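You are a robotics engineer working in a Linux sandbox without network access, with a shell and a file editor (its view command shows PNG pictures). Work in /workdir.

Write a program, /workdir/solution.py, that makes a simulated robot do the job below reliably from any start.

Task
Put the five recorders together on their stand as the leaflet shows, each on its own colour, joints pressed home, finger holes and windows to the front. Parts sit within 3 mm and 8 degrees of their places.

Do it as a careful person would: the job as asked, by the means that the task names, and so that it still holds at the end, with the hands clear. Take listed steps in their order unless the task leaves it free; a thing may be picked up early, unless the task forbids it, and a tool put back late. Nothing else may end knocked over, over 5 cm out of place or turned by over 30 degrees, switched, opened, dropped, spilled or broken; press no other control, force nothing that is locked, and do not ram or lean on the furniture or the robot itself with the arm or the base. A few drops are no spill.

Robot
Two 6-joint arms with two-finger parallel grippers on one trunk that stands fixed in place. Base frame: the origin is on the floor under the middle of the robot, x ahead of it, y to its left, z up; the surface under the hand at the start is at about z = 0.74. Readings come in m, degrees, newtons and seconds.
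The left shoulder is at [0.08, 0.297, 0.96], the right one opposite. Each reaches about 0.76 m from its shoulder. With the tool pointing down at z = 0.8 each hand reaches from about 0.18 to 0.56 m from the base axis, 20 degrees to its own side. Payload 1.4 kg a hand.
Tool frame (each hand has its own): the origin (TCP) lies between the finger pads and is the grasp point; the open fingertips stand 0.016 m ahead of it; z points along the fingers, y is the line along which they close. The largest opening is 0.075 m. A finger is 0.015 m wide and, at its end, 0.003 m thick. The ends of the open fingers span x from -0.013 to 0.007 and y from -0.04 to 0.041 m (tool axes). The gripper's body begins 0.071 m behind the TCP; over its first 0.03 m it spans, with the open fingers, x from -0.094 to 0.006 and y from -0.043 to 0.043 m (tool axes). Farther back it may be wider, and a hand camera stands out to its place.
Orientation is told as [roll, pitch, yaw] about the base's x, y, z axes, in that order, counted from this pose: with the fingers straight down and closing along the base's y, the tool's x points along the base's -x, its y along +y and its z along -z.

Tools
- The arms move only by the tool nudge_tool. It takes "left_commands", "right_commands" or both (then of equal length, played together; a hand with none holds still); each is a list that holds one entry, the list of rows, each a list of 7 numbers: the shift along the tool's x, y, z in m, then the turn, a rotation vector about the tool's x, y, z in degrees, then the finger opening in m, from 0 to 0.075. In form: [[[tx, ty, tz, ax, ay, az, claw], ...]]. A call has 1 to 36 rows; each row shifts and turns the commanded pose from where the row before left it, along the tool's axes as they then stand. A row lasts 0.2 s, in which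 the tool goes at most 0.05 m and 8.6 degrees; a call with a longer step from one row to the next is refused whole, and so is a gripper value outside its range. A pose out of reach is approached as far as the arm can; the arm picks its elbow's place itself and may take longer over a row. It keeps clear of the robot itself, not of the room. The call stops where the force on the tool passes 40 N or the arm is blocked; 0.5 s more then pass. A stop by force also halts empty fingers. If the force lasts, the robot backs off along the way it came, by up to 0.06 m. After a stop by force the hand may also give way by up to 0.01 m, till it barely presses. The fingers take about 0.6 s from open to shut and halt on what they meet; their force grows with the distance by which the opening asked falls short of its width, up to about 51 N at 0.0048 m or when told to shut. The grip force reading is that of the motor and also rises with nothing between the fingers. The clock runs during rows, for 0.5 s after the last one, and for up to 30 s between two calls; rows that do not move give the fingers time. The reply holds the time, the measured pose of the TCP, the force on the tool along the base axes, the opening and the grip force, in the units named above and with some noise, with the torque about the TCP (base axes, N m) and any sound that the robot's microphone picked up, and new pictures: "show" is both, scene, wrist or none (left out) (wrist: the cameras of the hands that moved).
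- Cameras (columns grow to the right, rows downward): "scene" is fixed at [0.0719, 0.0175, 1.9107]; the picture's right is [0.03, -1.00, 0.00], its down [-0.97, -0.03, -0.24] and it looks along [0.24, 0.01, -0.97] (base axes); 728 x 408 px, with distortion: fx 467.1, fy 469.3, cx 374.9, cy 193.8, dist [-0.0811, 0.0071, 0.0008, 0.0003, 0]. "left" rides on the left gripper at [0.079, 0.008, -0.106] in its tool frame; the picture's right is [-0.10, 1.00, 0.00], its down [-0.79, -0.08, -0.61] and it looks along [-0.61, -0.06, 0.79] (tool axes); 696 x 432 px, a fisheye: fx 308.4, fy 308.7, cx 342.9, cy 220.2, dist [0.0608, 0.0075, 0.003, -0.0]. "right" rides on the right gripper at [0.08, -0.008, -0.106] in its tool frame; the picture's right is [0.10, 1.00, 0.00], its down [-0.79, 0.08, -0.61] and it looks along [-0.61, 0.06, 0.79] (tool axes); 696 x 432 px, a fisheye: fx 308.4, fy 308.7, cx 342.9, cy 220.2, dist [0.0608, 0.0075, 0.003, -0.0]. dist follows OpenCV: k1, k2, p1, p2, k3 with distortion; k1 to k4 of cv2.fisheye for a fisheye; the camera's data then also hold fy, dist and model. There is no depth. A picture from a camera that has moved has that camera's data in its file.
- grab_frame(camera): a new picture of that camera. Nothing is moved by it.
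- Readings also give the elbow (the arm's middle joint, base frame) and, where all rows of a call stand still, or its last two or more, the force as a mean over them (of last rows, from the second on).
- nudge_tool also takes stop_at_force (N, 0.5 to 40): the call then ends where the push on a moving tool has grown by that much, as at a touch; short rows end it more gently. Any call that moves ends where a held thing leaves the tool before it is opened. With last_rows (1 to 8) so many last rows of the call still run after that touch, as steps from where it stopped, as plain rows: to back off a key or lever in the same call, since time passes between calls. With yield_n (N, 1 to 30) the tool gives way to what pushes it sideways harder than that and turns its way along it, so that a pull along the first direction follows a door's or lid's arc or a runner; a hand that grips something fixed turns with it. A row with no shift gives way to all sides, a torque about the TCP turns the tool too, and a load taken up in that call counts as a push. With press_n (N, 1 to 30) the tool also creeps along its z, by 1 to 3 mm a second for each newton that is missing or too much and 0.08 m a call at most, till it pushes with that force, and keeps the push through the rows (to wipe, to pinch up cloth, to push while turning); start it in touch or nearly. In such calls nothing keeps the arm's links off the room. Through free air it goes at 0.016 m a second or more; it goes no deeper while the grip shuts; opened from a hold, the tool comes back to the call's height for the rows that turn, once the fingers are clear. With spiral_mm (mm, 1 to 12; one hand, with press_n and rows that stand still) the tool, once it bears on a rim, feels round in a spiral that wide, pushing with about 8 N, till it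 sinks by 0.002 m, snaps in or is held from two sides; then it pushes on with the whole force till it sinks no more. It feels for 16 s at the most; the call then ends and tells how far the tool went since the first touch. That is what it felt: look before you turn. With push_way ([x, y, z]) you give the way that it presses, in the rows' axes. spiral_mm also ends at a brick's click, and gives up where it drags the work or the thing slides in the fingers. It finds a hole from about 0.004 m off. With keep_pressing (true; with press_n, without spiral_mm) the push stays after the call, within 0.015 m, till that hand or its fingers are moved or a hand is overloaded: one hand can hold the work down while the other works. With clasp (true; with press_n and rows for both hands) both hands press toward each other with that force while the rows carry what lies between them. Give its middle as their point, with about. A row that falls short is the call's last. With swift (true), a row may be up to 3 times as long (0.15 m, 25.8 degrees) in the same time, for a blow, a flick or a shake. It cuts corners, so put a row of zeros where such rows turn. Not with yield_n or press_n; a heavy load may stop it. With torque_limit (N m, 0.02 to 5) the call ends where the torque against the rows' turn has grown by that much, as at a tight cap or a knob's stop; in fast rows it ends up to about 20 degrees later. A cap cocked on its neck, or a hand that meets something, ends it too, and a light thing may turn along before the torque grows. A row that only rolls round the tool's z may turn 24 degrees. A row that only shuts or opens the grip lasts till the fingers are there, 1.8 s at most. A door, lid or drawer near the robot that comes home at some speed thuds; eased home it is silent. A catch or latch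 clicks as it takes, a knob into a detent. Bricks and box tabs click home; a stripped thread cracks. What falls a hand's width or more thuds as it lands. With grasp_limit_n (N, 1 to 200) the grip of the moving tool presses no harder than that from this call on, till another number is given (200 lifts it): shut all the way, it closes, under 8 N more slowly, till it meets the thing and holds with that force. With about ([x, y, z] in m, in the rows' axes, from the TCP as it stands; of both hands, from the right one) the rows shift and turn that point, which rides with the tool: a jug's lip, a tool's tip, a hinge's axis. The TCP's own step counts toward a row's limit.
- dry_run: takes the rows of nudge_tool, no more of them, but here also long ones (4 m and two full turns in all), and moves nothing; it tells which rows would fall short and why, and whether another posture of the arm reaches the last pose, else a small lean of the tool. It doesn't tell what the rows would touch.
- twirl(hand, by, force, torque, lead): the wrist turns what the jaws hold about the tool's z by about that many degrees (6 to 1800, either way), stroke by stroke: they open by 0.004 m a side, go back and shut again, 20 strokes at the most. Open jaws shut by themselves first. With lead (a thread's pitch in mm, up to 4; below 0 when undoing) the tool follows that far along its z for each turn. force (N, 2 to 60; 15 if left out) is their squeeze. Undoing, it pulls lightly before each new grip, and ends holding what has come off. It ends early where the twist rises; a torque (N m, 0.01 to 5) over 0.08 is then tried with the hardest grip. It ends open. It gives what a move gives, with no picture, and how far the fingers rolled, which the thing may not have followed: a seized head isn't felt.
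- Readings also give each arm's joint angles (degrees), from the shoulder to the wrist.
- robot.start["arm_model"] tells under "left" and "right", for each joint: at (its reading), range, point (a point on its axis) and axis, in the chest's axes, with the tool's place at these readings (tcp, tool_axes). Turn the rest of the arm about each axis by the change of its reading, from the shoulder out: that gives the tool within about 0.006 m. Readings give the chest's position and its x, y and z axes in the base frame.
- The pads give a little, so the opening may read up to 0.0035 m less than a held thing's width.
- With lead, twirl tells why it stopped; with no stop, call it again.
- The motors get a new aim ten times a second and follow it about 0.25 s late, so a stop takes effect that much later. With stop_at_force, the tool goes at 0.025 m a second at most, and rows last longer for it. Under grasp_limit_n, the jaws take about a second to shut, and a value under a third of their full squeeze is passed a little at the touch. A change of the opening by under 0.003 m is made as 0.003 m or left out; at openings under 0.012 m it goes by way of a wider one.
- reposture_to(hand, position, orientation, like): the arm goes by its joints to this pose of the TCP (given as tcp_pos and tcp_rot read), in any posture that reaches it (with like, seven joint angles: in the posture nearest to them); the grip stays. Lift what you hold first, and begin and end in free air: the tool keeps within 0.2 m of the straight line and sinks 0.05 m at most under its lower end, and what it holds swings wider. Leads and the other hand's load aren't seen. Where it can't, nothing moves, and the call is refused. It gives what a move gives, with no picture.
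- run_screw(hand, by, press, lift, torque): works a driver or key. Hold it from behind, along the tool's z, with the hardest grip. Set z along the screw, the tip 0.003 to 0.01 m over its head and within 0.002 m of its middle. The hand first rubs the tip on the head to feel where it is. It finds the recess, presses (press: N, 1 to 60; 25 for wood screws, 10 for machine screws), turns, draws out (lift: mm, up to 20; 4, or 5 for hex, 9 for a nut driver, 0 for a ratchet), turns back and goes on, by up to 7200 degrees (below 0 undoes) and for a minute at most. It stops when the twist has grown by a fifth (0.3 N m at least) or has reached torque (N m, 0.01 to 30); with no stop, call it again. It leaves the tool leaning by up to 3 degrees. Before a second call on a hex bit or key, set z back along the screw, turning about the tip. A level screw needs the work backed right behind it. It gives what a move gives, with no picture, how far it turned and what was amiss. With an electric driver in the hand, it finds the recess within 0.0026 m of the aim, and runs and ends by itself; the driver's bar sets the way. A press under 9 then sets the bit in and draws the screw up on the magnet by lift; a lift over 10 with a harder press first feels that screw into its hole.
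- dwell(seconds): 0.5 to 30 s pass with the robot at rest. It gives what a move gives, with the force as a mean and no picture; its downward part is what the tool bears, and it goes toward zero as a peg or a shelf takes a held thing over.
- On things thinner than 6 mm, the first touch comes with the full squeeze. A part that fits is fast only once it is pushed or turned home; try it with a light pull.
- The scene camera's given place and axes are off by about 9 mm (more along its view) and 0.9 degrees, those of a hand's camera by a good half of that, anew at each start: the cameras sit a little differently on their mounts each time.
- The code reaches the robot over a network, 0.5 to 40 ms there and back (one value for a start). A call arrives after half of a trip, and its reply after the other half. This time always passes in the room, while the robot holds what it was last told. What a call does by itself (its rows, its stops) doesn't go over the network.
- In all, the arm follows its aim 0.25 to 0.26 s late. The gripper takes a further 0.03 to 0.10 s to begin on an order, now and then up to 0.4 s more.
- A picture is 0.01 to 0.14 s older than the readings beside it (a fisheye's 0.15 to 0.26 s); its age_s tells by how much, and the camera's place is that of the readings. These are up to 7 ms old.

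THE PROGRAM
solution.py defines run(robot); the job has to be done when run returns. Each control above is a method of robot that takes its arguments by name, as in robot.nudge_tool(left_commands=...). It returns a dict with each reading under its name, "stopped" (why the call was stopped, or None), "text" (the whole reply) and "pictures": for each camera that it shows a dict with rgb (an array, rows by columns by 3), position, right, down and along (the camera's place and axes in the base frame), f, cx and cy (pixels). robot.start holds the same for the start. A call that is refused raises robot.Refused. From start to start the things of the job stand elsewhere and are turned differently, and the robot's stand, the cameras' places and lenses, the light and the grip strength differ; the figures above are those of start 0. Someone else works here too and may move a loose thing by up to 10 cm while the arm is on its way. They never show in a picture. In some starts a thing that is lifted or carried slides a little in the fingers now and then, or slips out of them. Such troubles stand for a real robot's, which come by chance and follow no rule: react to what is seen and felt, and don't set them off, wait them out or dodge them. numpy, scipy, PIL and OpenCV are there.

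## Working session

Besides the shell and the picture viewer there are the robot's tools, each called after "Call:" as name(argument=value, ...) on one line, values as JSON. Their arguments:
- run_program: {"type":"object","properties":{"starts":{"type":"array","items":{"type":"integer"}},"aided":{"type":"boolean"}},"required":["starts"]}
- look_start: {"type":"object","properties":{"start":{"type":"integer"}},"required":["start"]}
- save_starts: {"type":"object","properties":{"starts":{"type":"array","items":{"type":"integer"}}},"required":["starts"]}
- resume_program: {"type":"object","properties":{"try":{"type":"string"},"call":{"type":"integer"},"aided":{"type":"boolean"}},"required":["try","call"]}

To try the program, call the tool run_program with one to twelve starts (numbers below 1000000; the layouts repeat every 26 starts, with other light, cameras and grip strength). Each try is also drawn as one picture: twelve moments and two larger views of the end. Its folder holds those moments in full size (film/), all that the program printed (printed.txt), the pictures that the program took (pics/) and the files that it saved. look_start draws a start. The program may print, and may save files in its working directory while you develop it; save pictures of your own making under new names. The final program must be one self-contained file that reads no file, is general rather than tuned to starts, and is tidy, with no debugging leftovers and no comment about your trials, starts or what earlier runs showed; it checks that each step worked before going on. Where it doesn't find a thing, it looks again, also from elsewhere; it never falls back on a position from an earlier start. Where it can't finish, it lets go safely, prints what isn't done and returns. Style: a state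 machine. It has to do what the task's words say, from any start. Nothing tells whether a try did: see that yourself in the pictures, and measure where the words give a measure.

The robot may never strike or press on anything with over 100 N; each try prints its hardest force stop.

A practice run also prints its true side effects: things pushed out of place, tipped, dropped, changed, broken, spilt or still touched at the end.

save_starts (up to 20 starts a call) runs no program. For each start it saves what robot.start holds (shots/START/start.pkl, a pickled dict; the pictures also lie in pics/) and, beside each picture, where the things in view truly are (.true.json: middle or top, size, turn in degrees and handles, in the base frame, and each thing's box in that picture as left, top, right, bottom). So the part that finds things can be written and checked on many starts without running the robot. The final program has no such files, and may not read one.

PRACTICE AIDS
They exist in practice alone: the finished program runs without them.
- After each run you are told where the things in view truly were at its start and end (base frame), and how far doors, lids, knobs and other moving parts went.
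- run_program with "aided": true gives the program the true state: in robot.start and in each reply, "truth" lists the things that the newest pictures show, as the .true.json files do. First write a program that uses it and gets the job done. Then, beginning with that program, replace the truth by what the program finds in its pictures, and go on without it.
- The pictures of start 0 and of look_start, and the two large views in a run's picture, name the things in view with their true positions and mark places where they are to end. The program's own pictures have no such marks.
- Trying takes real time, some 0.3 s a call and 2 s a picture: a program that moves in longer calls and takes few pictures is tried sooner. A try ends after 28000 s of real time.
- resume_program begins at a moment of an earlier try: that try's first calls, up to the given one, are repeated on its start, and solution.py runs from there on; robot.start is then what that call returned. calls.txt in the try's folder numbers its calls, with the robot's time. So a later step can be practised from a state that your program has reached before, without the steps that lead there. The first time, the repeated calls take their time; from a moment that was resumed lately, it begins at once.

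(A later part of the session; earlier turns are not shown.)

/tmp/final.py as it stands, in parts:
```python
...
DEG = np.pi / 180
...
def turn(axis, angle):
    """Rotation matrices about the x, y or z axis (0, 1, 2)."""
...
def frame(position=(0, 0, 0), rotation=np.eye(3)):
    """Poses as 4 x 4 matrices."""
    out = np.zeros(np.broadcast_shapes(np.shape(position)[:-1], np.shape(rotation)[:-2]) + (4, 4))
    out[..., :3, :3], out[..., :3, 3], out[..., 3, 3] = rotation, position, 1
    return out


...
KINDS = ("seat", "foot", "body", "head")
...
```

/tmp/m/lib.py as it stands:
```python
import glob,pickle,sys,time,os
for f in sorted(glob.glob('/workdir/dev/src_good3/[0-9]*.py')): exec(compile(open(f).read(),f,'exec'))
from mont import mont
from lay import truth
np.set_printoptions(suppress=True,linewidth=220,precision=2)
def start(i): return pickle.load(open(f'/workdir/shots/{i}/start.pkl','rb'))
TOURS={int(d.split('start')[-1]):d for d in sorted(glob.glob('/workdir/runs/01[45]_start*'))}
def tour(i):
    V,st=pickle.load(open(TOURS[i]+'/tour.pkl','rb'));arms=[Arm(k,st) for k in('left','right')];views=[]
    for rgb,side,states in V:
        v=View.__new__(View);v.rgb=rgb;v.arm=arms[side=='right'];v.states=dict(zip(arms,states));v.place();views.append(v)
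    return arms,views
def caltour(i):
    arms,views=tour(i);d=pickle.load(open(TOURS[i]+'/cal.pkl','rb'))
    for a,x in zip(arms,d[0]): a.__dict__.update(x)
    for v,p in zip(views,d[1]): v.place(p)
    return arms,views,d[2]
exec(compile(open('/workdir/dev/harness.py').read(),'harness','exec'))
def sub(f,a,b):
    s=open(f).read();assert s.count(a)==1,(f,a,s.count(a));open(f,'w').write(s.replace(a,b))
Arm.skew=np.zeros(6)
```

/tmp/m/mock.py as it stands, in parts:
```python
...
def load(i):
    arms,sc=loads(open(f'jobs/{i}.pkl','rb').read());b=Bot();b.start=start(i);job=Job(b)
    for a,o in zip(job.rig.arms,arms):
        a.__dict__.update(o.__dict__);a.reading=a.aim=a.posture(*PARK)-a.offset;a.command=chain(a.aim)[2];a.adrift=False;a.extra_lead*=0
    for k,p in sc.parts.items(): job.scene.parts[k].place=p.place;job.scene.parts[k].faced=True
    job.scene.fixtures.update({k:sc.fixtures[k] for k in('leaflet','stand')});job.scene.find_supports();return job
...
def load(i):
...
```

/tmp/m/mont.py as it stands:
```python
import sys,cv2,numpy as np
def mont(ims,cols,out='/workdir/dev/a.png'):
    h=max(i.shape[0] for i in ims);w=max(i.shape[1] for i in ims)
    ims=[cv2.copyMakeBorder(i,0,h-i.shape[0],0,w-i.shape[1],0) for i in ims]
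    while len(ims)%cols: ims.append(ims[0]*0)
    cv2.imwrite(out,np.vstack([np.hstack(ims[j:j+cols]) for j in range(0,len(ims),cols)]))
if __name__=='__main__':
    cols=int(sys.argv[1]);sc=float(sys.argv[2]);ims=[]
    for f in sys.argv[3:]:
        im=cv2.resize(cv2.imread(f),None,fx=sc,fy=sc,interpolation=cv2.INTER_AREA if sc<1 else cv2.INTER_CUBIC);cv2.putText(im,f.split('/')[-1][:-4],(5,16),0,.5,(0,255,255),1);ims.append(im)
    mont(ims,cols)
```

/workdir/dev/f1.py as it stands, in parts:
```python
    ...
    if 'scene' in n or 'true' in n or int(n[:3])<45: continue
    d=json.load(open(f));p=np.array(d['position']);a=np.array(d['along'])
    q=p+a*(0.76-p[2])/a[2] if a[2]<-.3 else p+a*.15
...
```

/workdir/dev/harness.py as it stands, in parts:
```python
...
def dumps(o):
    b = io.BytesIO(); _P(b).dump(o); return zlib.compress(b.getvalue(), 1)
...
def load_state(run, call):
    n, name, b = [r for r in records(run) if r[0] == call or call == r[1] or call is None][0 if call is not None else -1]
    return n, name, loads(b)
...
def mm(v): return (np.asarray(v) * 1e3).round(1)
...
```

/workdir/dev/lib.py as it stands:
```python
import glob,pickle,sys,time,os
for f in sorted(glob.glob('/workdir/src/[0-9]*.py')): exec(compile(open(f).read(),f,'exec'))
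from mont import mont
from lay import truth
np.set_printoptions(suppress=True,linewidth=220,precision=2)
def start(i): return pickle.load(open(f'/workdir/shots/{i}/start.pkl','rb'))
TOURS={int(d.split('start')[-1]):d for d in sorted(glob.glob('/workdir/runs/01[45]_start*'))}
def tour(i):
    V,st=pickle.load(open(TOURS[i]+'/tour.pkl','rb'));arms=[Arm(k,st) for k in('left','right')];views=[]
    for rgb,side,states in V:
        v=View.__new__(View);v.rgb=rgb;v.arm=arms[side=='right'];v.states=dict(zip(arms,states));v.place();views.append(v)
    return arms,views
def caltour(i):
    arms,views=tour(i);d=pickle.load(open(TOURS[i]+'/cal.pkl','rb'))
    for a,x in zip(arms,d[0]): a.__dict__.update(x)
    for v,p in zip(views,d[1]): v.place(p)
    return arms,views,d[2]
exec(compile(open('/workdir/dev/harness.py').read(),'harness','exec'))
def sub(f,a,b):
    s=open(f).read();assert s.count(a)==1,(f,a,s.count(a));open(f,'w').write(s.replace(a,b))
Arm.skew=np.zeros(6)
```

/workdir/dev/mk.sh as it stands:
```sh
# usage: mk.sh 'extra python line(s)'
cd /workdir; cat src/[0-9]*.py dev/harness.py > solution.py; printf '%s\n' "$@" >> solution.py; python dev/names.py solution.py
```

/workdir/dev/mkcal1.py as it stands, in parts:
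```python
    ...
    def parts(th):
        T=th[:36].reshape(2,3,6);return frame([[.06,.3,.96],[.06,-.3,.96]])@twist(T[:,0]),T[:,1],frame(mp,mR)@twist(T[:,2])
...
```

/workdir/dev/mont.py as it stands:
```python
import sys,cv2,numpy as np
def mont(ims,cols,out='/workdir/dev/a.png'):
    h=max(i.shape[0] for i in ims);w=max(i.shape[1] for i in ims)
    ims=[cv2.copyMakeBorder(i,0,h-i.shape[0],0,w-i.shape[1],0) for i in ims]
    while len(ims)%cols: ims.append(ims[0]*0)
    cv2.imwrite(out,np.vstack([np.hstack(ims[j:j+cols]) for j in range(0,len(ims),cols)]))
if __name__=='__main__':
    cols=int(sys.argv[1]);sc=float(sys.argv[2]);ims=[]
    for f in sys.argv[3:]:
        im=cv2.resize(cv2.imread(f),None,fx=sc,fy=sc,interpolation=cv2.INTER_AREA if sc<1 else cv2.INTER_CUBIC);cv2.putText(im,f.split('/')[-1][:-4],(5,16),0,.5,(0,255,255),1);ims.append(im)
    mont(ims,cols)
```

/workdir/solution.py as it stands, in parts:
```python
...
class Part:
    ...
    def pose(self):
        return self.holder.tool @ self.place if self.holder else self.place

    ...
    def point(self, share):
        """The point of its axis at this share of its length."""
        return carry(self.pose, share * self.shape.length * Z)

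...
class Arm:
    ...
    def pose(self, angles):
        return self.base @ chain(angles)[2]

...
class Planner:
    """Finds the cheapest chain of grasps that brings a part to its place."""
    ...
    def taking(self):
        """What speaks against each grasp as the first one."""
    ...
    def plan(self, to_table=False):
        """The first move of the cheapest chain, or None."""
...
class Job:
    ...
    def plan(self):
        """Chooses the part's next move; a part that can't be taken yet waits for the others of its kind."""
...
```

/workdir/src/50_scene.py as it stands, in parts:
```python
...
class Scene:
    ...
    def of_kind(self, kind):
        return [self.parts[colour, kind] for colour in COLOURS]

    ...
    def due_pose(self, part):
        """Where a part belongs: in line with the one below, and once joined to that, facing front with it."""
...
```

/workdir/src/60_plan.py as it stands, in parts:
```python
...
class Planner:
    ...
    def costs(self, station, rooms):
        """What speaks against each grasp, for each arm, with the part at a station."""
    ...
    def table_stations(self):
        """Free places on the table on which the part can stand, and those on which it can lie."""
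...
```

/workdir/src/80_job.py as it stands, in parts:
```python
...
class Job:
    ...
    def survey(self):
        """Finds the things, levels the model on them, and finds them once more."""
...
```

```bash
cd /workdir && sh dev/mk.sh "STOP=lambda job,s: s=='select'" && cat src/45_search.py; sed -n 1,200p src/40_fitting.py
```

```text
# -------------------------------------------------------------------- search

CELL, LAYER = 0.005, 0.018
LAYERS = TABLE + 0.012 + LAYER * np.arange(8)
TABLE_CORNERS = np.array([[0.13, -0.69], [0.88, 0.69]])


def colour_maps(view):
    """For each pixel, how much it looks like a part of each colour."""
    colours = cv2.GaussianBlur(view.rgb * view.arm.gains, (0, 0), 1.0)
    maps = {colour: likeness(colours, np.float32(TINTS[colour])) for colour in COLOURS}
    # The table is cream too, so cream counts only beside a crisp edge between cream and cream.
    light = np.log(colours.mean(-1) + 25)
    edges = np.hypot(cv2.Sobel(light, -1, 1, 0), cv2.Sobel(light, -1, 0, 1)) / 8
    edges = np.clip((edges - cv2.blur(edges, (11, 11)) - 0.003) / 0.008, 0, 1)
    edges = cv2.blur(edges * cv2.erode(maps["cream"], np.ones((7, 7))), (3, 3))
    disc = cv2.getStructuringElement(cv2.MORPH_ELLIPSE, (21, 21))
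    beside_edge = np.minimum(1.5 * cv2.dilate(edges, disc), 1)
    maps["cream"] = cv2.morphologyEx(maps["cream"], cv2.MORPH_CLOSE, disc) * beside_edge
    return np.dstack(list(maps.values()))


class Votes:
    """How strongly some views speak for each colour, on a grid in the space over the table."""

    def __init__(self, views, corners=TABLE_CORNERS):
        axes = [np.arange(low, high, CELL) for low, high in np.transpose(corners)]
        self.grid = np.stack(np.meshgrid(*axes, LAYERS, indexing="ij"), -1).astype(np.float32)
        self.votes = np.zeros(self.grid.shape[:3] + (len(COLOURS),), np.float32)
        total = np.full(self.grid.shape[:3] + (1,), 1.5, np.float32)
        for view in views:
            pixels = view.pixels(self.grid)
            seen = view.sees(self.grid, pixels)
            weight = 1 / (0.05 + ((self.grid[seen] - view.eye) ** 2).sum(-1, keepdims=True))
            self.votes[seen] += weight * sample(colour_maps(view), pixels[seen])
            total[seen] += weight
        self.votes /= total
        self.open = np.ones(self.grid.shape[:3], bool)

    def at(self, colour, points, anywhere=True):
        cells = np.rint((points - self.grid[0, 0, 0]) / [CELL, CELL, LAYER]).astype(int)
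        cells = np.moveaxis(np.clip(cells, 0, np.array(self.grid.shape[:3]) - 1), -1, 0)
        return self.votes[(*cells, COLOURS.index(colour))] * (anywhere | self.open[tuple(cells)])

    def strike(self, solid, margin):
        """Rules out the room that something known fills."""
        near = solid.near(self.grid, margin)
        self.open[near] &= solid.distance(self.grid[near]) > margin

    def guesses(self, part, count):
        """The likeliest poses of a part, standing and lying."""
        length, own = part.shape.length, self.votes[..., COLOURS.index(part.colour)]
        contrast = (cv2.blur(own, (3, 3)) - cv2.blur(own, (17, 17))) * self.open
        along = np.linspace(-0.38, 0.38, 7)[:, None] * length * Z
        about = turn(2, np.arange(12) * np.pi / 6)[..., 0] * ([[0.03], [0.05]] * 6)
        core = np.vstack([along + 0.007 * side for side in (X, Y, -X, -Y)])
        beside = np.vstack([along + 0.032 * X, along - 0.032 * X, np.outer([-1, 1] * 3, Z) * (length / 2 + 0.008)])
        lying = turn(2, np.arange(18) * np.pi / 18) @ turn(0, np.pi / 2)
        for layer, height, axes, around in [(2, TABLE + length / 2 + 0.004, np.eye(3)[None], about),
                                            (0, TABLE + part.shape.radius, lying, beside),
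                                            (2, TABLE + part.shape.radius + 0.022, lying, beside)]:
            cells = np.argsort(-contrast[..., layer], axis=None)[:1200]
            middles = self.grid[..., 0, :].reshape(-1, 3)[cells] * [1, 1, 0] + height * Z
            poses = frame(middles[:, None], axes).reshape(-1, 4, 4)
            inside = np.sqrt(self.at(part.colour, carry(poses, core), False)).mean(1) ** 2
            scores = inside - 0.8 * self.at(part.colour, carry(poses, around)).mean(1)
            for rank in range(count):
                best = scores.argmax()
                yield scores[best] / (1 + rank), poses[best] @ frame(-length / 2 * Z)
                scores[np.linalg.norm(poses[:, :3, 3] - poses[best, :3, 3], axis=1) < 0.022] = -1

    def stand(self):
        """The likeliest pose of the stand: x points to its front."""
        middles = self.grid[..., 0, :].reshape(-1, 1, 3)
        found = []
        for axes in turn(2, np.pi + np.arange(-12, 13, 3) * DEG):
            scores = sum(self.at(colour, middles + (seat + 0.013 * np.array([X, Y, -X, -Y])) @ axes.T).sum(1)
                         for colour, seat in zip(COLOURS, SEATS))
            found.append((scores.max(), frame([*middles[scores.argmax(), 0, :2], TABLE + STAND_SIZE[2]], axes)))
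        return max(found, key=lambda each: each[0])[1]


# ------------------------------------------------------------ colour and fit

# Tints as log(red / green), log(blue / green): at their dullest, at their fullest, and how far they scatter.
TINTS = {
    "red": (0.52, -0.1, 1.0, -0.1, 0.06), "cream": (0.06, -0.2, 0.16, -0.29, 0.045),
    "brown": (0.3, -0.19, 0.5, -0.32, 0.05), "blue": (0.04, 0.15, -0.26, 0.52, 0.06),
    "green": (-0.03, -0.29, -0.48, -0.42, 0.065), "ivory": (0.0, -0.1, 0.15, -0.18, 0.07),
    "wood": (0.22, -0.27, 0.28, -0.45, 0.06)}
TABLE_TINT = np.array([0.13, 0.0, -0.21])


def likeness(colours, tint):
    """How well colours suit a tint, from 0 to 1."""
    logs = np.log(colours + np.float32(6))
    u, v = logs[..., 0] - logs[..., 1] - tint[..., 0], logs[..., 2] - logs[..., 1] - tint[..., 1]
    du, dv = tint[..., 2] - tint[..., 0], tint[..., 3] - tint[..., 1]
    share = np.clip((u * du + v * dv) / (du * du + dv * dv), 0, 1)
    return np.exp(-0.5 * ((u - share * du) ** 2 + (v - share * dv) ** 2) / tint[..., 4] ** 2)


def balance_colours(arm, views):
    """Takes the cast out of an arm's camera, with the table as its measure."""
    spots = np.stack(np.meshgrid(np.arange(0.2, 0.7, 0.02), np.arange(-0.5, 0.5, 0.02), TABLE), -1).reshape(-1, 3)
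    logs = np.log(6.0 + np.vstack([sample(view.rgb, view.pixels(spots))[view.sees(spots)]
                                   for view in views if view.arm is arm]))
    arm.gains = np.exp(TABLE_TINT - np.median(logs - logs[:, 1:2], axis=0)).astype(np.float32)


def in_sight(view, points, others):
    """Which points neither the robot nor one of the other parts hides."""
    clear = view.sees(points)
    if others:
        poses = np.array([other.pose_in(view) for other in others])
        length, radius = np.array([(other.shape.length, other.shape.radius) for other in others]).T
        ray, foot, axis = unit(points - view.eye), poses[:, :3, 3] - view.eye, poses[:, :3, 2]
        slant, ahead, rise = ray @ axis.T, ray @ foot.T, (foot * axis).sum(1)
        height = np.clip((slant * ahead - rise) / (1.0001 - slant ** 2), radius / 2, length - radius / 2)
        depth = ahead + height * slant
        aside = (foot ** 2).sum(1) + 2 * height * rise + height ** 2 - depth ** 2
        nearer = (depth > 0) & (depth < np.linalg.norm(points - view.eye, axis=-1, keepdims=True) - 0.025)
        clear &= ~(nearer & (aside < radius ** 2)).any(-1)
    return clear


EDGE_STEPS = np.arange(-20, 21)
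EDGE_FILTER = np.float32((lambda d: d * np.exp(-d * d / 4.5) / 2.17)(EDGE_STEPS - EDGE_STEPS[4:-4, None]))


def trace(view, points, normals, tints, reach):
    """Edges across an outline: how far out each lies from its point, and how well it suits the part."""
    step = np.maximum(0.5 * np.linalg.norm(points - view.eye, axis=1, keepdims=True) / view.lens[0], reach / 15)
    middles = view.pixels(points)[:, None]
    across = view.pixels(points + step * normals)[:, None] - middles
    lines, aside = middles + EDGE_STEPS[:, None] * across, 1.3 * unit(across[..., ::-1] * [1, -1])
    colours = view.colours(np.array([lines - aside, lines, lines + aside])).mean(0)
    change = EDGE_FILTER @ colours / (colours.mean((1, 2), keepdims=True) + 25)
    strength = np.sqrt(change.mean(-1) ** 2 + 5 * change.var(-1)) + 1e-6
    before, here, after = strength[:, :-2], strength[:, 1:-1], strength[:, 2:]
    peaks = (here > before) & (here >= after)
    shifts = np.where(peaks, (after - before) / np.where(peaks, 2 * (2 * here - before - after), 1), 0)
    like = likeness(colours, tints[:, None])
    inside, outside = like[:, 1:-9], like[:, 9:-1]
    merit = peaks * here ** 3 / (here ** 2 + 0.035 ** 2) / cv2.dilate(here, np.ones((1, 13)))
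    return (EDGE_STEPS[5:-5] + shifts) * step, merit * (0.15 + 0.85 * inside) * (1 - 0.6 * outside)


def fit(slacks, views, others=(), reach=0.004):
    """Lays the outlines of parts on the edges in the views; returns how well each is borne out.

    slacks gives each part's freedom: some axes, and the spread of its shift and turn in them.
    """
    parts = list(slacks)
    first = [part.place for part in parts]
    firmness = np.concatenate([slacks[part][1] for part in parts] + [[0.0005] * 3 * len(views)]) ** -2.0
    values, support = np.zeros(len(firmness)), np.zeros(len(parts))
    for blur in reach * 0.4 ** np.arange(int(np.log(0.0005 / reach) / np.log(0.4)) + 1):
        lines = []
        for (i, part), (j, view) in itertools.product(enumerate(parts), enumerate(views)):
            pose = part.pose_in(view)
            points, normals, paints = part.shape.outline(carry(inverse(pose), view.eye))
            quarters = 4 * i + (points[:, 2] / part.shape.length * 3.99).astype(int)
            points, normals = carry(pose, points), normals @ pose[:3, :3].T
            seen = in_sight(view, points + 0.001 * normals, [other for other in others if str(other) != str(part)])
            for other in others:
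                if other.colour == part.colour and other.kind != part.kind:
                    seen &= ~other.shape.holds(carry(inverse(other.pose_in(view)), points))
            if seen.sum() < 6:
                continue
            points, normals = points[seen], normals[seen]
            tints = np.array([TINTS[name] for name in (part.colour, "ivory", "wood")])[paints[seen]]
            axes = pose @ inverse(part.place) @ slacks[part][0]
            rates = np.zeros((len(points), len(values)))
            rates[:, 6 * i:][:, :3] = normals @ axes[:3, :3]
            rates[:, 6 * i:][:, 3:6] = np.cross(points - axes[:3, 3], normals) @ axes[:3, :3]
            offsets, merits = trace(view, points, normals, tints, 2 * blur)
            offsets += (rates @ values)[:, None]
            rates[:, 6 * len(parts) + 3 * j:][:, :3] = normals
            grain = np.linalg.norm(points - view.eye, axis=1) / view.lens[0]
            lines.append((rates, offsets, merits, grain, quarters[seen]))
        if not lines:
            break
        rates, offsets, merits, grain, quarters = map(np.concatenate, zip(*lines))
        for share in np.geomspace(1, 0.35, 6):
            width = np.hypot(0.7 * blur * share, 0.5 * grain)
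            pulls = merits * np.exp(-0.5 * ((offsets - (rates @ values)[:, None]) / width[:, None]) ** 2)
            total = pulls.sum(1)
            weighted = rates.T / (total + 0.15) / (2 * width) ** 2
            values = np.linalg.solve(weighted * total @ rates + np.diag(firmness), weighted @ (pulls * offsets).sum(1))
        for i, part in enumerate(parts):
            part.place = slacks[part][0] @ twist(values[6 * i:][:6]) @ inverse(slacks[part][0]) @ first[i]
        sought, met = (np.bincount(quarters, share / grain, 4 * len(parts)).reshape(-1, 4)
                       for share in (1, total / (total + 0.15)))
        support = sought.sum(1) / ((sought * (sought + 10000) / (met + 3500)).sum(1) + 10000)
    return support


SPINS = np.arange(-180, 180) * DEG


def window_darkness(darkness, clear, half, aside):
    """A window is dark all across and has sharp rims; seen from the side, only the nearer rim lies true."""
    slope = gaussian_filter1d(darkness, 3.5, order=1, mode="wrap") * clear
    share = np.clip(0.5 + aside, 0, 1)
    rims = (1 - share) * np.roll(slope, half) - share * np.roll(slope, -half)
    across = minimum_filter1d(gaussian_filter1d(darkness * clear, 4, mode="wrap"), half, mode="wrap")
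    return np.minimum(10.5 * rims, 2 * across)


def mark_darkness(part, view, others):
    """For each mark and each turn of the part: darkness found and expected, noise, and how square the view is."""
    pose, shape = part.pose_in(view), part.shape
    ahead, aside = (unit(carry(inverse(pose), view.eye) * [1, 1, 0]) @ turn(2, SPINS)).T[:2]
    grain = np.linalg.norm(carry(pose, shape.length / 2 * Z) - view.eye) / view.lens[0]
    depth, shadow = RECESS if part.kind == "head" else (0, 0)
    thumb_hole = np.cos(shape.marks[:, 1]) < 0                    # of no use once the front is roughly known
    for height, angle, tall, wide in shape.marks[~(thumb_hole & part.joined)]:
        out, beyond, half = turn(2, SPINS + angle)[..., 0], tall + 2.2 * grain, wide / shape.radius_at(height) / DEG
        heights = height + np.reshape([-0.3 * tall, 0.3 * tall, -beyond - shadow, beyond], (4, 1, 1))
        points = carry(pose, (shape.radius_at(heights) + 0.0003 - depth) * out + heights * Z)
        normals = unit(np.cross(np.cross(Z, out) @ pose[:3, :3].T, points[3] - points[2]))
        facing = (normals * unit(view.eye - points[0])).sum(1)
        clear = (facing > 0.1) & in_sight(view, points[0] + 0.002 * normals, others)
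        light = (view.colours(view.pixels(points)) - view.black * view.arm.gains).max(-1)
        plain = np.maximum(light[2:].min(0), 3)
        darkness = np.clip((light[2:].min(0) - light[:2].mean(0)) / plain, -0.3, 1)
        found = gaussian_filter1d(darkness * clear, 0.6 * half, mode="wrap")
        area = tall * wide * np.maximum(facing, 0) / grain ** 2
        plainly = np.clip(facing / 0.2 - 1.6, 0, 1) * minimum_filter1d(clear, int(2 * half), mode="wrap")
        noise = 2.5 / plain
        if part.kind == "head":
            found, noise = window_darkness(darkness, clear, round(half), aside), noise / 2
        yield found, 0.75 * plainly * area / (area + 2), 0.04 + noise, np.abs(ahead)


def face(part, views, others, faintly=False):
    """Turns a part's axes so that x points where its holes or window are; tells whether they were seen squarely.

    With faintly, a faint sight of them will do if it is where they are expected.
    """
    if part.kind == "head" and part.holder:                       # from elsewhere a finger may pass for its window
        views, faintly = [view for view in views if view.arm is part.holder], False
    marks = []
    for view in views if len(part.shape.marks) else ():
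        twins = {replace(part): shift for shift in (0.001, 0.004)}
        support = {twin: fit({twin: (twin.place, [shift] * 3 + [0.004, 0.004, 0.0001])}, [view], others, 2 * shift)[0]
                   for twin, shift in twins.items()}
        twin = max(support, key=support.get)
        if support[twin] > 0.3:
            places = twin.place @ frame(np.outer(np.linspace(-0.02, 0.02, 5), Z) * part.shape.length)
            marks += max((list(mark_darkness(replace(twin, place=place), view, others)) for place in places),
                         key=lambda each: sum(dark * due / (noise + 0.1) for dark, due, noise, _ in each).max())
    if not marks:
        return False
    found, expected, noise, square = np.moveaxis(marks, 1, 0)
    scatter = noise ** 2 + expected ** 2 / 50
    evidence = ((np.clip(found, 0, 1.3 * expected) - expected / 2) * expected / scatter).sum(0)
    against = np.minimum(maximum_filter1d(evidence, 25, mode="wrap"), 0)
    part.faced &= bool(against[len(SPINS) // 2] > -5)
    expectation = np.log1p(300 * part.faced * np.exp(-0.5 * (SPINS / (12 * DEG)) ** 2))
    odds = evidence + part.doubt + expectation
    belief, best = np.exp(odds - odds.max()), odds.argmax()
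    near = np.abs(wrap(SPINS - SPINS[best])) < 12 * DEG
    seen = bool(evidence[best] + 0.8 * faintly * expectation[best] > 7 and belief[near].sum() > 0.95 * belief.sum())
    squarely = seen and bool((square * (np.minimum(found, expected) > 0.15))[:, best].max() > 0.65)
    if seen:
        darkness = (expected * (0.02 + square ** 4) / noise ** 2)[:, best] @ found * near
        belief = np.maximum(darkness - 0.85 * darkness.max(), 0)
    spin = np.angle(belief @ np.exp(1j * SPINS))
    if squarely or not part.faced or seen and abs(spin) > 10 * DEG:
        part.place = part.place @ frame(rotation=turn(2, spin))
        part.faced, part.sure = seen, squarely
        part.doubt = np.roll(part.doubt + against, -round(spin / DEG)) * (not seen)
    return squarely
```

Call:
run_program(starts=[170], aided=true)

```text
start 170: the program ran to its end; ended at 90 s after 44 calls; force stops 0; side effects: none; picture: runs/044_start170/film.png
truly, at the start (base frame, m): red recorder foot middle [0.394, 0.484, 0.765], turned 133.0 degrees; cream recorder foot middle [0.241, 0.059, 0.773], turned -118.0 degrees; brown recorder foot middle [0.448, -0.433, 0.773], turned -111.0 degrees; blue recorder foot middle [0.267, 0.25, 0.773], turned 4.0 degrees; green recorder foot middle [0.301, 0.055, 0.765], turned -98.0 degrees; red recorder body middle [0.358, -0.233, 0.817], turned -74.0 degrees; red recorder head middle [0.425, 0.577, 0.753], turned 97.0 degrees; cream recorder body middle [0.426, -0.197, 0.835], turned -111.0 degrees; cream recorder head middle [0.289, 0.429, 0.755], turned 135.0 degrees; brown recorder body middle [0.434, -0.327, 0.835], turned -66.0 degrees; brown recorder head middle [0.492, 0.01, 0.755], turned -82.0 degrees; blue recorder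 body middle [0.43, -0.262, 0.835], turned -96.0 degrees; blue recorder head middle [0.518, 0.426, 0.755], turned -127.0 degrees; green recorder body middle [0.362, -0.299, 0.817], turned -58.0 degrees; green recorder head middle [0.28, 0.135, 0.753], turned -156.0 degrees; drying board middle [0.395, -0.264, 0.762], turned -86.0 degrees
truly, at the end (base frame, m): red recorder foot middle [0.394, 0.484, 0.765], turned 133.0 degrees; cream recorder foot middle [0.241, 0.059, 0.773], turned -118.0 degrees; brown recorder foot middle [0.448, -0.433, 0.773], turned -111.0 degrees; blue recorder foot middle [0.267, 0.25, 0.773], turned 4.0 degrees; green recorder foot middle [0.301, 0.055, 0.765], turned -98.0 degrees; red recorder body middle [0.358, -0.233, 0.817], turned -74.0 degrees; red recorder head middle [0.425, 0.577, 0.753], turned 97.0 degrees; cream recorder body middle [0.426, -0.197, 0.835], turned -111.0 degrees; cream recorder head middle [0.289, 0.429, 0.755], turned 135.0 degrees; brown recorder body middle [0.434, -0.327, 0.835], turned -66.0 degrees; brown recorder head middle [0.492, 0.01, 0.755], turned -82.0 degrees; blue recorder body middle [0.43, -0.262, 0.835], turned -96.0 degrees; blue recorder head middle [0.518, 0.426, 0.755], turned -127.0 degrees; green recorder body middle [0.362, -0.299, 0.817], turned -58.0 degrees; green recorder head middle [0.28, 0.135, 0.753], turned -156.0 degrees
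calls 44 real 105 wait 61 cpu 44 MB 272
```

```bash
cd /workdir && cp dev/solution_042.py solution.py; cd dev && cat > f2.py <<'E'
from lib import *
n,name,job=load_state('044_start170','select');s=job.scene
for p in s.pieces: print(p, None if p.place is None else (mm(p.point(.5)),p.pose[:3,2],p.pose[:3,0],p.faced,p.sure))
LOUD.append(1)
p=s.parts['red','head']
pl=Planner(s,job.rig.arms,p);print(pl.taking().min(), pl.plan())
E
python f2.py | cut -c1-200; md5sum ../runs/04[34]_start170/pics/0{05,57}_left.png
```

```text
red body (array([ 356. , -232.2,  817.3]), array([-0.,  0.,  1.]), array([-1. , -0.3, -0. ]), True, True)
cream body (array([ 423.5, -195.4,  835.5]), array([-0.,  0.,  1.]), array([-0.9,  0.3, -0. ]), True, True)
brown body (array([ 432.3, -325.3,  835.6]), array([-0.,  0.,  1.]), array([-0.9, -0.4, -0. ]), True, True)
blue body (array([ 428.1, -260.3,  835.5]), array([-0.,  0.,  1.]), array([-1. ,  0.1, -0. ]), True, True)
green body (array([ 360.5, -298.1,  817.3]), array([-0.,  0.,  1.]), array([-0.9, -0.5, -0. ]), True, True)
red head (array([421.6, 577.8, 752.5]), array([ 0.1, -1. ,  0. ]), array([1. , 0.1, 0.1]), True, False)
cream head (array([285.5, 429.5, 755.7]), array([ 0.7, -0.7,  0. ]), array([ 0.7,  0.7, -0. ]), True, False)
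brown head (array([489.2,  12.2, 754.1]), array([-0.2,  1. ,  0. ]), array([-1. , -0.2,  0. ]), True, True)
blue head (array([513.7, 427.7, 755.8]), array([0.6, 0.8, 0. ]), array([-0.8,  0.6, -0.1]), True, True)
green head (array([277.3, 135.8, 752.9]), array([0.9, 0.4, 0. ]), array([-0.4,  0.9, -0. ]), True, False)
red foot (array([389.6, 485.5, 765.8]), array([-0.,  0.,  1.]), array([0.9, 0.5, 0. ]), False, False)
cream foot (array([238.4,  60.4, 772.4]), array([-0., -0.,  1.]), array([-0.9,  0.4, -0. ]), False, False)
brown foot (array([ 447. , -432. ,  772.7]), array([-0.,  0.,  1.]), array([-0.9,  0.4, -0. ]), False, False)
blue foot (array([263.5, 251.2, 773.2]), array([-0., -0.,  1.]), array([-0.2, -1. , -0. ]), False, False)
green foot (array([298.7,  55.9, 765.5]), array([-0.,  0.,  1.]), array([-0.4, -0.9,  0. ]), False, False)
  plan L-40/0.58t c3.7 1.4s
0.7382367116448414 Move(part=Part(colour='red', kind='head', shape=<lib.Shape object at 0x7fe690002060>, place=array([[ 1. , -0.1,  0.1,  0.4],
       [ 0.1,  0. , -1. ,  0.6],
       [ 0.1,  1. ,  0. ,  0.8],
       [ 0. ,  0. ,  0. ,  1. ]]), holder=None, faced=True, sure=False, joined=False, doubt=0.0), arm=<lib.Arm object at 0x7fe690fe3cb0>, grasp=array([[-0.1, -1. , -0.1,  0. ],
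       [-0.8,  0.2, -0.6,  0. ],
       [ 0.6,  0. , -0.8,  0.1],
       [ 0. ,  0. ,  0. ,  1. ]]), opening=np.float64(0.037919247806269214), source=Station(pose=array([[ 1. , -0.1,  0.1,  0.4],
       [ 0.1,  0. , -1. ,  0.6],
       [ 0.1,  1. ,  0. ,  0.8],
       [ 0. ,  0. ,  0. ,  1. ]]), cost=0.0, depth=0.0, mate=None, graze=0.0), target=Station(pose=array([[-0.3,  0.9,  0. ,  0.2],
       [-0.9, -0.3,  0. ,  0.3],
       [ 0. ,  0. ,  1. ,  0.7],
       [ 0. ,  0. ,  0. ,  1. ]]), cost=np.float64(0.1), depth=0.0, mate=None, graze=0.0), last=False, cost=np.float64(3.6886526256748784))
4222631df0b489805237187e233d8a7e  ../runs/043_start170/pics/005_left.png
4222631df0b489805237187e233d8a7e  ../runs/044_start170/pics/005_left.png
ce5c04d7fc1ae2f907d997d14f03799c  ../runs/043_start170/pics/057_left.png
09ac82b15511d87ecff8f5aabb6e9bfa  ../runs/044_start170/pics/057_left.png
```

```bash
cd /workdir/dev && cat > f2.py <<'E'
from lib import *
n,name,job=load_state('044_start170','select');s=job.scene
p=s.parts['red','head']
LOUD.append(1)
for kind in KINDS[1:]:
    for q in s.of_kind(kind):
        if q is not p: q.place=s.due_pose(q);q.faced=q.sure=True;q.joined=kind!='foot'
    pl=Planner(s,job.rig.arms,p);print(kind,pl.taking().min((1,2)),pl.costs(pl.goal,pl.later_rooms).min((1,2)));pl=Planner(s,job.rig.arms,p); pl.plan()
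for a in (-8,-5,-3,3,5,8):
    b=s.parts['red','body'];f=s.parts['red','foot'];b0,f0=b.place,f.place
    b.place=b0@frame(rotation=turn(2,a*DEG));f.place=f0@frame(rotation=turn(2,a*DEG))
    pl=Planner(s,job.rig.arms,p);print(a,pl.costs(pl.goal,pl.later_rooms).min((1,2)));pl.plan()
    b.place,f.place=b0,f0
print(s.table_spots.min(0),s.table_spots.max(0))
E
python f2.py | cut -c1-200; cat ../src/70_pilot.py; sed -n 670,697p ../runs/043_start170/calls.txt | tr '\n' ';'
```

```text
foot [0.7 inf] [0.3 0.3]
  plan L-40/0.58t c3.6 2.6s
body [0.7 inf] [0.3 0.3]
  plan L-40/0.58t c3.6 2.5s
head [0.7 inf] [0.3 0.4]
  plan L-40/0.58t c3.7 2.1s
-8 [0.3 0.4]
  plan L-40/0.58t c3.7 2.1s
-5 [0.3 0.4]
  plan L-40/0.58t c3.7 2.3s
-3 [0.3 0.4]
  plan L-40/0.58t c3.7 2.3s
3 [0.3 0.4]
  plan L-40/0.58t c3.7 2.3s
5 [0.3 0.4]
  plan L-40/0.58t c3.7 2.3s
8 [0.3 0.4]
  plan L-40/0.58t c3.7 2.3s
[ 0.2 -0.4  0.7] [0.5 0.6 0.7]


# ------------------------------------------------------------ getting around

PARK = (0.25, 0.56, 1.06, 30, 35, 0)


class Pilot:
    """Takes the arms from place to place, clear of everything known."""

    def __init__(self, rig, scene):
        self.rig, self.scene = rig, scene
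        self.unknown = []                                         # room in which a missing part may be
        self.last = None                                          # the arm that moved last

    def room(self, arm, wariness=WARINESS):
        return Room(self.scene, arm, self.rig.other(arm), to_come=self.unknown, wariness=wariness)

    def go(self, arm, angles, opening):
        """Tells whether the arm has got to these joint angles."""
        within_reach = arm.margin(angles) > 2 * DEG
        for wariness in WARINESS * np.arange(1, 4):
            route = within_reach and self.room(arm, wariness).route(angles, max(opening, arm.width))
            if not route:
                break
            arm.opening, self.last = opening, arm
            with suppress(Baulk):
                self.rig.glide({arm: route})
                return True
        return False

    def park(self, *arms):
        for arm in sorted(arms, key=lambda arm: arm is not self.last):
            if np.abs(arm.angles - arm.posture(*PARK)).max() > 3 * DEG and not self.go(arm, arm.posture(*PARK), AJAR):
                raise Hitch(f"the {arm.side} arm has no free way back")

    def reach(self, arm, tool, opening):
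        """Brings a hand to a pose, with the other one out of the way."""
        self.park(self.rig.other(arm))
        if not self.go(arm, arm.solve(tool), opening):
            raise Hitch("there is no free way there")

    def post(self, arms, points, distance, appeal, parts):
        """Brings the camera of one of these arms to where it sees some points of some parts; returns that arm."""
        others = [other for other in self.scene.known if other not in parts]
        found = [each for arm in arms
                 for each in self.room(arm, 1.5 * WARINESS).vantages(np.array(points), distance, appeal, others)]
        for _, arm, angles in sorted(found, key=lambda each: each[0]):
            if self.go(arm, angles, AJAR):
                return arm
        raise Hitch("there is no place to look from")

    def confront(self, arms, parts):
        """Posts a camera in front of the holes or windows of some parts."""
        points = [carry(part.pose, [part.shape.radius, 0, height + 0.005 * side]) for part in parts
                  for height in part.shape.marks[[0, len(part.shape.marks) // 2], 0] for side in (-1, 1)]
        return self.post(arms, points, 0.16, lambda ways: 5 * ways @ parts[0].pose[:3, 0], parts)

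    def look_round(self, middle):
        """Views of a stretch of the table from three sides."""
        points, views = middle + 0.03 * Z + 0.1 * turn(2, AROUND[::6])[..., 0], []

        def appeal(ways):
            return 2 * ways[:, 2] - sum(3 * np.maximum(ways @ unit(view.eye - middle), 0) ** 6 for view in views)

        for _ in range(3):
            arm = self.post(self.rig.arms, points, 0.3, appeal, [])
            views += self.rig.look(arm)
            self.park(arm)
        return views
670 1603.5 s nudge_tool;671 1615.5 s nudge_tool;672 1619.3 s nudge_tool;673 1620.0 s nudge_tool;674 1623.7 s nudge_tool;675 1629.1 s nudge_tool;676 1629.9 s nudge_tool;677 1635.4 s nudge_tool;678 1640.2 s nudge_tool;679 1641.0 s nudge_tool;680 1647.3 s nudge_tool;681 1654.9 s nudge_tool;682 1655.7 s nudge_tool;683 1663.6 s nudge_tool;684 1664.8 s nudge_tool;685 1669.4 s nudge_tool;686 1670.2 s nudge_tool;687 1674.6 s nudge_tool;688 1679.5 s nudge_tool;689 1680.2 s nudge_tool;690 1684.7 s nudge_tool;691 1688.5 s nudge_tool;692 1689.2 s nudge_tool;693 1695.0 s nudge_tool;694 1701.6 s nudge_tool;695 1702.4 s nudge_tool;696 1715.4 s nudge_tool;697 1716.2 s nudge_tool;
```

```bash
cd /workdir/dev && cat > f3.py <<'E'
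from lib import *
import json
n,name,job=load_state('044_start170','survey');s=job.scene
fs=[f for f in sorted(glob.glob('/workdir/runs/044_start170/pics/*.png')) if 'scene' not in f and '/000_' not in f]
print(len(fs),len(job.views))
D=[]
for f,v in zip(fs,job.views):
    g=f.replace('044_s','043_s');a,b=(json.load(open(x[:-3]+'json')) for x in (f,g))
    D.append(round(1e3*np.linalg.norm(np.subtract(a['position'],b['position'])),1))
    assert v.arm.side in f
    v.rgb=cv2.imread(g)[...,::-1].copy()
print(*D)
job.survey()
for p in s.of_kind('head'): print(p, None if p.place is None else (mm(p.point(.5)),p.pose[:3,2],p.pose[:3,0],p.faced,p.sure))
p=s.parts['red','head'];p0=p.place
LOUD.append(1)
for flip in (0,1):
  for roll in range(0,360,45):
    p.place=p0@(frame(p.shape.length*Z,turn(1,np.pi)) if flip else frame())@frame(rotation=turn(2,roll*DEG))
    print(flip,roll,end='');Planner(s,job.rig.arms,p).plan()
E
python f3.py | cut -c1-250
```

```text
42 42
0.0 0.0 0.3 0.5 1.0 0.5 0.6 1.4 1.6 0.9 1.0 2.0 3.4 0.5 0.6 0.9 0.6 1.1 0.6 0.5 1.3 4.7 1.3 0.8 0.8 0.6 0.7 0.9 1.6 0.6 0.9 0.9 0.7 1.1 0.7 2.1 0.6 3.4 0.6 1.4 1.7 1.1
red head (array([421.9, 578.4, 753.3]), array([ 0.1, -1. ,  0. ]), array([1. , 0.1, 0.1]), True, False)
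cream head (array([284.8, 430.1, 756.1]), array([ 0.7, -0.7,  0. ]), array([0.7, 0.7, 0. ]), True, False)
brown head (array([489.1,  12.5, 754.4]), array([-0.2,  1. ,  0. ]), array([-1. , -0.1, -0.1]), True, True)
blue head (array([513.6, 427.3, 757.3]), array([0.6, 0.8, 0. ]), array([-0.8,  0.6, -0.1]), True, True)
green head (array([277.6, 135.5, 753.7]), array([0.9, 0.4, 0. ]), array([-0.4,  0.9, -0. ]), True, False)
0 0  plan None 2.0s
0 45  plan L-45/0.58t c3.7 1.3s
0 90  plan None 2.0s
0 135  plan L-45/0.58t c3.7 1.3s
0 180  plan None 2.0s
0 225  plan L-45/0.58t c3.8 1.4s
0 270  plan None 1.9s
0 315  plan L-45/0.58t c3.8 1.3s
1 0  plan L90/0.38l c6.0 2.0s
1 45  plan L90/0.38l c5.4 2.0s
1 90  plan L90/0.38l c6.0 2.0s
1 135  plan L90/0.38l c5.4 2.0s
1 180  plan L90/0.38l c6.0 2.0s
1 225  plan L90/0.38l c5.4 2.1s
1 270  plan L90/0.38l c6.0 2.1s
1 315  plan L90/0.38l c5.4 2.1s
```

```bash
cd /workdir/dev && cat >> f3.py <<'E'
p.place=p0
open('f3.pkl','wb').write(pickle.dumps(p0))
E
sed -i 's/for flip in (0,1)/for flip in ()/' f3.py; python f3.py >/dev/null; cat > f4.py <<'E'
from lib import *
n,name,job=load_state('044_start170','select');s=job.scene
p=s.parts['red','head'];p0=pickle.load(open('f3.pkl','rb'))
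np.set_printoptions(precision=1,linewidth=250)
for roll in (0,5):
    p.place=p0@frame(rotation=turn(2,roll*DEG))
    pl=Planner(s,job.rig.arms,p);t=pl.taking();print('taking',t.min(),t.shape)
    for r,k in zip(*np.nonzero(np.isfinite(t[0]))): print(f'{pl.leans[r]/DEG:.0f}/{pl.heights[r]/p.shape.length:.2f}/{k}:{t[0,r,k]:.1f}',end=' ') if abs(pl.heights[r]/p.shape.length-.55)<.05 else 0
    st,ly=pl.table_stations();print('\n',len(st),len(ly))
    for x in st+ly:
        c=pl.costs(x,pl.later_rooms);print(mm(x.pose[:2,3]),x.pose[:3,2],f'{c.min():.1f}',f'{(t+(c.min(-1,keepdims=True) if x in st else c)).min():.1f}',end=' | ')
    print()
E
python f4.py; cat ../src/20_arm.py | sed -n 1,110p
```

```text
taking 0.9842955416088116 (2, 134, 36)
-90/0.55/8:1.0 
 9 24
[313.4 573. ] [0. 0. 1.] 0.1 inf | [478.4 573. ] [0. 0. 1.] 0.1 inf | [403.4 333. ] [0. 0. 1.] 0.1 inf | [253.4 -57. ] [0. 0. 1.] 0.1 inf | [418.4 423. ] [0. 0. 1.] 0.1 inf | [493.4 303. ] [0. 0. 1.] 0.1 inf | [328.4 483. ] [0. 0. 1.] 0.1 inf | [ 238.4 -147. ] [0. 0. 1.] 0.1 inf | [238.4 348. ] [0. 0. 1.] 0.1 inf | [313.4 619.7] [ 0. -1.  0.] 1.0 2.0 | [280.4 606. ] [ 0.7 -0.7  0. ] 1.0 2.0 | [266.7 573. ] [ 1. -0.  0.] 1.0 inf | [280.4 540. ] [0.7 0.7 0. ] 1.0 inf | [313.4 526.3] [0. 1. 0.] 1.0 inf | [346.4 540. ] [-0.7  0.7  0. ] 1.0 2.0 | [360.1 573. ] [-1.  0.  0.] 1.0 2.0 | [346.4 606. ] [-0.7 -0.7  0. ] 1.0 2.0 | [478.4 619.7] [ 0. -1.  0.] 1.1 2.1 | [445.4 606. ] [ 0.7 -0.7  0. ] 1.0 2.1 | [431.7 573. ] [ 1. -0.  0.] 1.1 inf | [445.4 540. ] [0.7 0.7 0. ] 1.2 inf | [478.4 526.3] [0. 1. 0.] 1.0 inf | [511.4 540. ] [-0.7  0.7  0. ] 1.0 2.0 | [525.1 573. ] [-1.  0.  0.] 1.1 2.1 | [511.4 606. ] [-0.7 -0.7  0. ] 1.3 2.3 | [403.4 379.7] [ 0. -1.  0.] 1.0 2.0 | [370.4 366. ] [ 0.7 -0.7  0. ] 1.0 inf | [356.7 333. ]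 [ 1. -0.  0.] 1.0 inf | [370.4 300. ] [0.7 0.7 0. ] 1.0 inf | [403.4 286.3] [0. 1. 0.] 1.0 2.0 | [436.4 300. ] [-0.7  0.7  0. ] 1.0 2.0 | [450.1 333. ] [-1.  0.  0.] 1.0 2.0 | [436.4 366. ] [-0.7 -0.7  0. ] 1.0 2.0 | 
taking 0.7735357824876052 (2, 134, 36)
-100/0.54/8:0.9 -90/0.55/8:0.8 -80/0.56/8:0.9 -70/0.56/8:0.9 -65/0.57/8:1.0 -60/0.57/8:1.0 -55/0.57/8:1.0 -50/0.58/8:0.9 -45/0.58/8:0.9 
 9 24
[313.4 573. ] [0. 0. 1.] 0.1 1.6 | [478.4 573. ] [0. 0. 1.] 0.1 1.6 | [403.4 333. ] [0. 0. 1.] 0.1 1.9 | [253.4 -57. ] [0. 0. 1.] 0.1 inf | [418.4 423. ] [0. 0. 1.] 0.1 1.6 | [493.4 303. ] [0. 0. 1.] 0.1 1.8 | [328.4 483. ] [0. 0. 1.] 0.1 1.6 | [ 238.4 -147. ] [0. 0. 1.] 0.1 1.8 | [238.4 348. ] [0. 0. 1.] 0.1 1.9 | [313.4 619.7] [ 0. -1.  0.] 0.8 1.5 | [280.4 606. ] [ 0.7 -0.7  0. ] 0.8 1.5 | [266.7 573. ] [ 1. -0.  0.] 0.8 inf | [280.4 540. ] [0.7 0.7 0. ] 0.8 inf | [313.4 526.3] [0. 1. 0.] 0.8 inf | [346.4 540. ] [-0.7  0.7  0. ] 0.8 1.5 | [360.1 573. ] [-1.  0.  0.] 0.8 1.5 | [346.4 606. ] [-0.7 -0.7  0. ] 0.8 1.5 | [478.4 619.7] [ 0. -1.  0.] 0.9 1.7 | [445.4 606. ] [ 0.7 -0.7  0. ] 0.8 1.5 | [431.7 573. ] [ 1. -0.  0.] 0.9 inf | [445.4 540. ] [0.7 0.7 0. ] 0.9 inf | [478.4 526.3] [0. 1. 0.] 0.9 inf | [511.4 540. ] [-0.7  0.7  0. ] 0.8 1.6 | [525.1 573. ] [-1.  0.  0.] 0.9 1.7 | [511.4 606. ] [-0.7 -0.7  0. ] 0.9 1.7 | [403.4 379.7] [ 0. -1.  0.] 0.8 1.5 | [370.4 366. ] [ 0.7 -0.7  0. ] 0.8 inf | [356.7 333. ] [ 1. -0.  0.] 0.8 inf | [370.4 300. ] [0.7 0.7 0. ] 0.8 inf | [403.4 286.3] [0. 1. 0.] 0.8 1.5 | [436.4 300. ] [-0.7  0.7  0. ] 0.8 1.5 | [450.1 333. ] [-1.  0.  0.] 0.8 1.5 | [436.4 366. ] [-0.7 -0.7  0. ] 0.8 1.5 | 


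# ---------------------------------------------------------------------- arms

MISREADING = np.array([1.0, 0.45, 0.4, 3.0, 3.0, 3.0]) * DEG      # spread of the joints' zero errors
SKEW_LIMIT = 8.3 * DEG                                            # most that a joint turns to make up for them
FLEX = np.array([0.039, 0.041, 0.029, 0.21, 0.29, 0.25]) * DEG    # per N m, between motor and link
BACKLASH = np.array([0.16, 0.07, 0.05, 0.06, 0.11, 0.06]) * DEG
FRICTION = np.array([0.45, 0.65, 1.05, 1.05, 0.9, 0.9]) * DEG     # lead at which a joint slides
FRICTION_BY_LOAD = np.array([0, 0.1, 0, 0.2, 0, 0]) * DEG         # per N m
AT_REST = ((-0.7, -0.7, -0.4, -0.4, -0.6, -0.6),                  # shares of that lead between which it stays put
           (0.7, 0.7, 0.0, 0.6, 0.6, 0.6))
ROW_SHIFT, ROW_TURN, ROWS = 0.045, 8 * DEG, 36
HOVER = 0.007                                                     # height from which a part is lined up
AJAR = 0.014                                                      # opening that hides least from the camera
WIDEST = 0.075
PLATE = Solid(frame((0, 0, 0.8225)), (0.15, 0.515, 0.0325))       # on which the arms stand


def hand_model():
    """The hand as groups of balls (x, y, z, radius), with the side to which each group opens."""
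    ribs = [(0.0135, -0.005, 0.0015, 2), (0.006, -0.012, 0.003, 2), (-0.003, -0.020, 0.004, 3),
            (-0.013, -0.029, 0.0055, 4), (-0.025, -0.040, 0.007, 4), (-0.040, -0.058, 0.0095, 5),
            (-0.061, -0.092, 0.013, 6)]
    finger = np.array([(x, radius, z, radius) for z, back, radius, count in ribs
                       for x in np.linspace(back + 0.8 * radius, 0.0065 - 0.6 * radius, count)])
    rails = [(x, y, -0.089, 0.021) for x in (-0.079, -0.044, -0.009) for y in (-0.033, -0.011, 0.011, 0.033)]
    motor = [(-0.044, 0, z, 0.036) for z in (-0.125, -0.15, -0.175, -0.195)]
    camera = [(x, 0, -0.118, 0.011) for x in (0, 0.02, 0.04, 0.06)] + [(0.083, 0, -0.115, 0.025)]
    return [(finger, 1), (finger * [1, -1, 1, 1], -1), (np.array(rails), 0), (np.array(motor), 0),
            (np.array(camera), 0)]


HAND = np.vstack([balls for balls, _ in hand_model()])
HAND_SIDE = np.concatenate([[side] * len(balls) for balls, side in hand_model()])
LIMB_STEPS = np.linspace(0, 1, 6)[:, None]
ARM_RADII = np.concatenate([HAND[:, 3], [0.042] * 3, [0.052] * 6, [0.045] * 6])
ARM_GROUPS = np.repeat(np.arange(8), [len(balls) for balls, _ in hand_model()] + [3, 6, 6])


class Arm:
    """One arm: where it truly is, as far as calibration tells, and what it was last told."""

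    def __init__(self, side, start):
        self.side, self.sign = side, 1 if side == "left" else -1
        self.shoulder = np.array([0.06, 0.3 * self.sign, 0.96])
        self.base = frame(self.shoulder)
        self.offset, self.skew, self.flex, self.backlash = np.zeros(6), np.zeros(6), FLEX, BACKLASH
        self.aim = self.plain_angles(start["arm_model"][side]["at"])
        self.command, self.opening = chain(self.aim)[2], start[side + "_grip_width"]
        self.adrift = True                                        # whether the robot's command may differ from ours
        self.trail = []                                           # the corners of its last route, backwards
        self.extra_lead = np.zeros((2, 6))                        # learnt, for falling and rising angles
        picture = start["pictures"][side]
        axes = Rotation.from_matrix(np.column_stack([picture[k] for k in ("right", "down", "along")]))
        self.mount = inverse(self.pose(self.aim)) @ frame(picture["position"], axes.as_matrix())
        self.lens = np.array([picture["f"], picture["fy"], picture["cx"], picture["cy"], *picture["dist"][:3]])
        self.gains = np.ones(3, np.float32)
        self.read(start)

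    def plain_angles(self, degrees):
        angles = np.array(degrees)[[0, 1, 3, 4, 5, 6]] * DEG - [0, 0, 0, 0, np.pi / 2, 0]
        return angles * [-self.sign, 1, 1, 1, -self.sign, -self.sign]

    def read(self, reply):
        """Takes in a reply; the tool's place sharpens the rounded joint readings."""
        rough = self.plain_angles(reply[self.side + "_joint angles"])
        origins, axes, tool = chain(rough)
        rates = np.vstack([np.cross(axes, tool[:3, 3] - origins).T, 0.2 * np.eye(6)])
        gaps = np.r_[reply[self.side + "_tcp_pos"] - self.shoulder - tool[:3, 3], np.zeros(6)]
        self.reading = rough + np.linalg.lstsq(rates, gaps, rcond=None)[0]
        self.width = reply[self.side + "_grip_width"]

    def misreading(self, aim):
        """How far the motors stand from their readings: by zero errors, and by what moves the tool through a skew."""
        origins, axes, _ = chain(aim)
        screws = np.concatenate([np.cross(origins, axes), axes], -1)
        more = np.linalg.solve(screws @ np.swapaxes(screws, -1, -2) + 5e-5 * np.eye(6), screws @ self.skew[:, None])
        return self.offset + more[..., 0] / np.maximum(np.abs(more).max(-2) / SKEW_LIMIT, 1)

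    def reading_at(self, motors, rounds=5):
        reading = motors - self.offset
        for _ in range(rounds):
            reading = motors - self.misreading(reading)
        return reading

    def give(self, angles, lead):
        """How far the links lag behind the motors."""
        torque = STIFFNESS * lead - weight_torque(angles)
        return self.flex * torque + self.backlash * np.tanh(torque / 0.1)

    def true_angles(self, reading, aim):
        motors = reading + self.misreading(aim)
        return motors - self.give(motors, aim - reading)

    @property
    def angles(self):
        return self.true_angles(self.reading, self.aim)

    @property
    def tool(self):
        return self.pose(self.angles)

    def pose(self, angles):
        return self.base @ chain(angles)[2]

    def solve(self, tool):
        return joint_angles(inverse(self.base) @ tool)

    def posture(self, x, y, z, heading, lean, roll):
```

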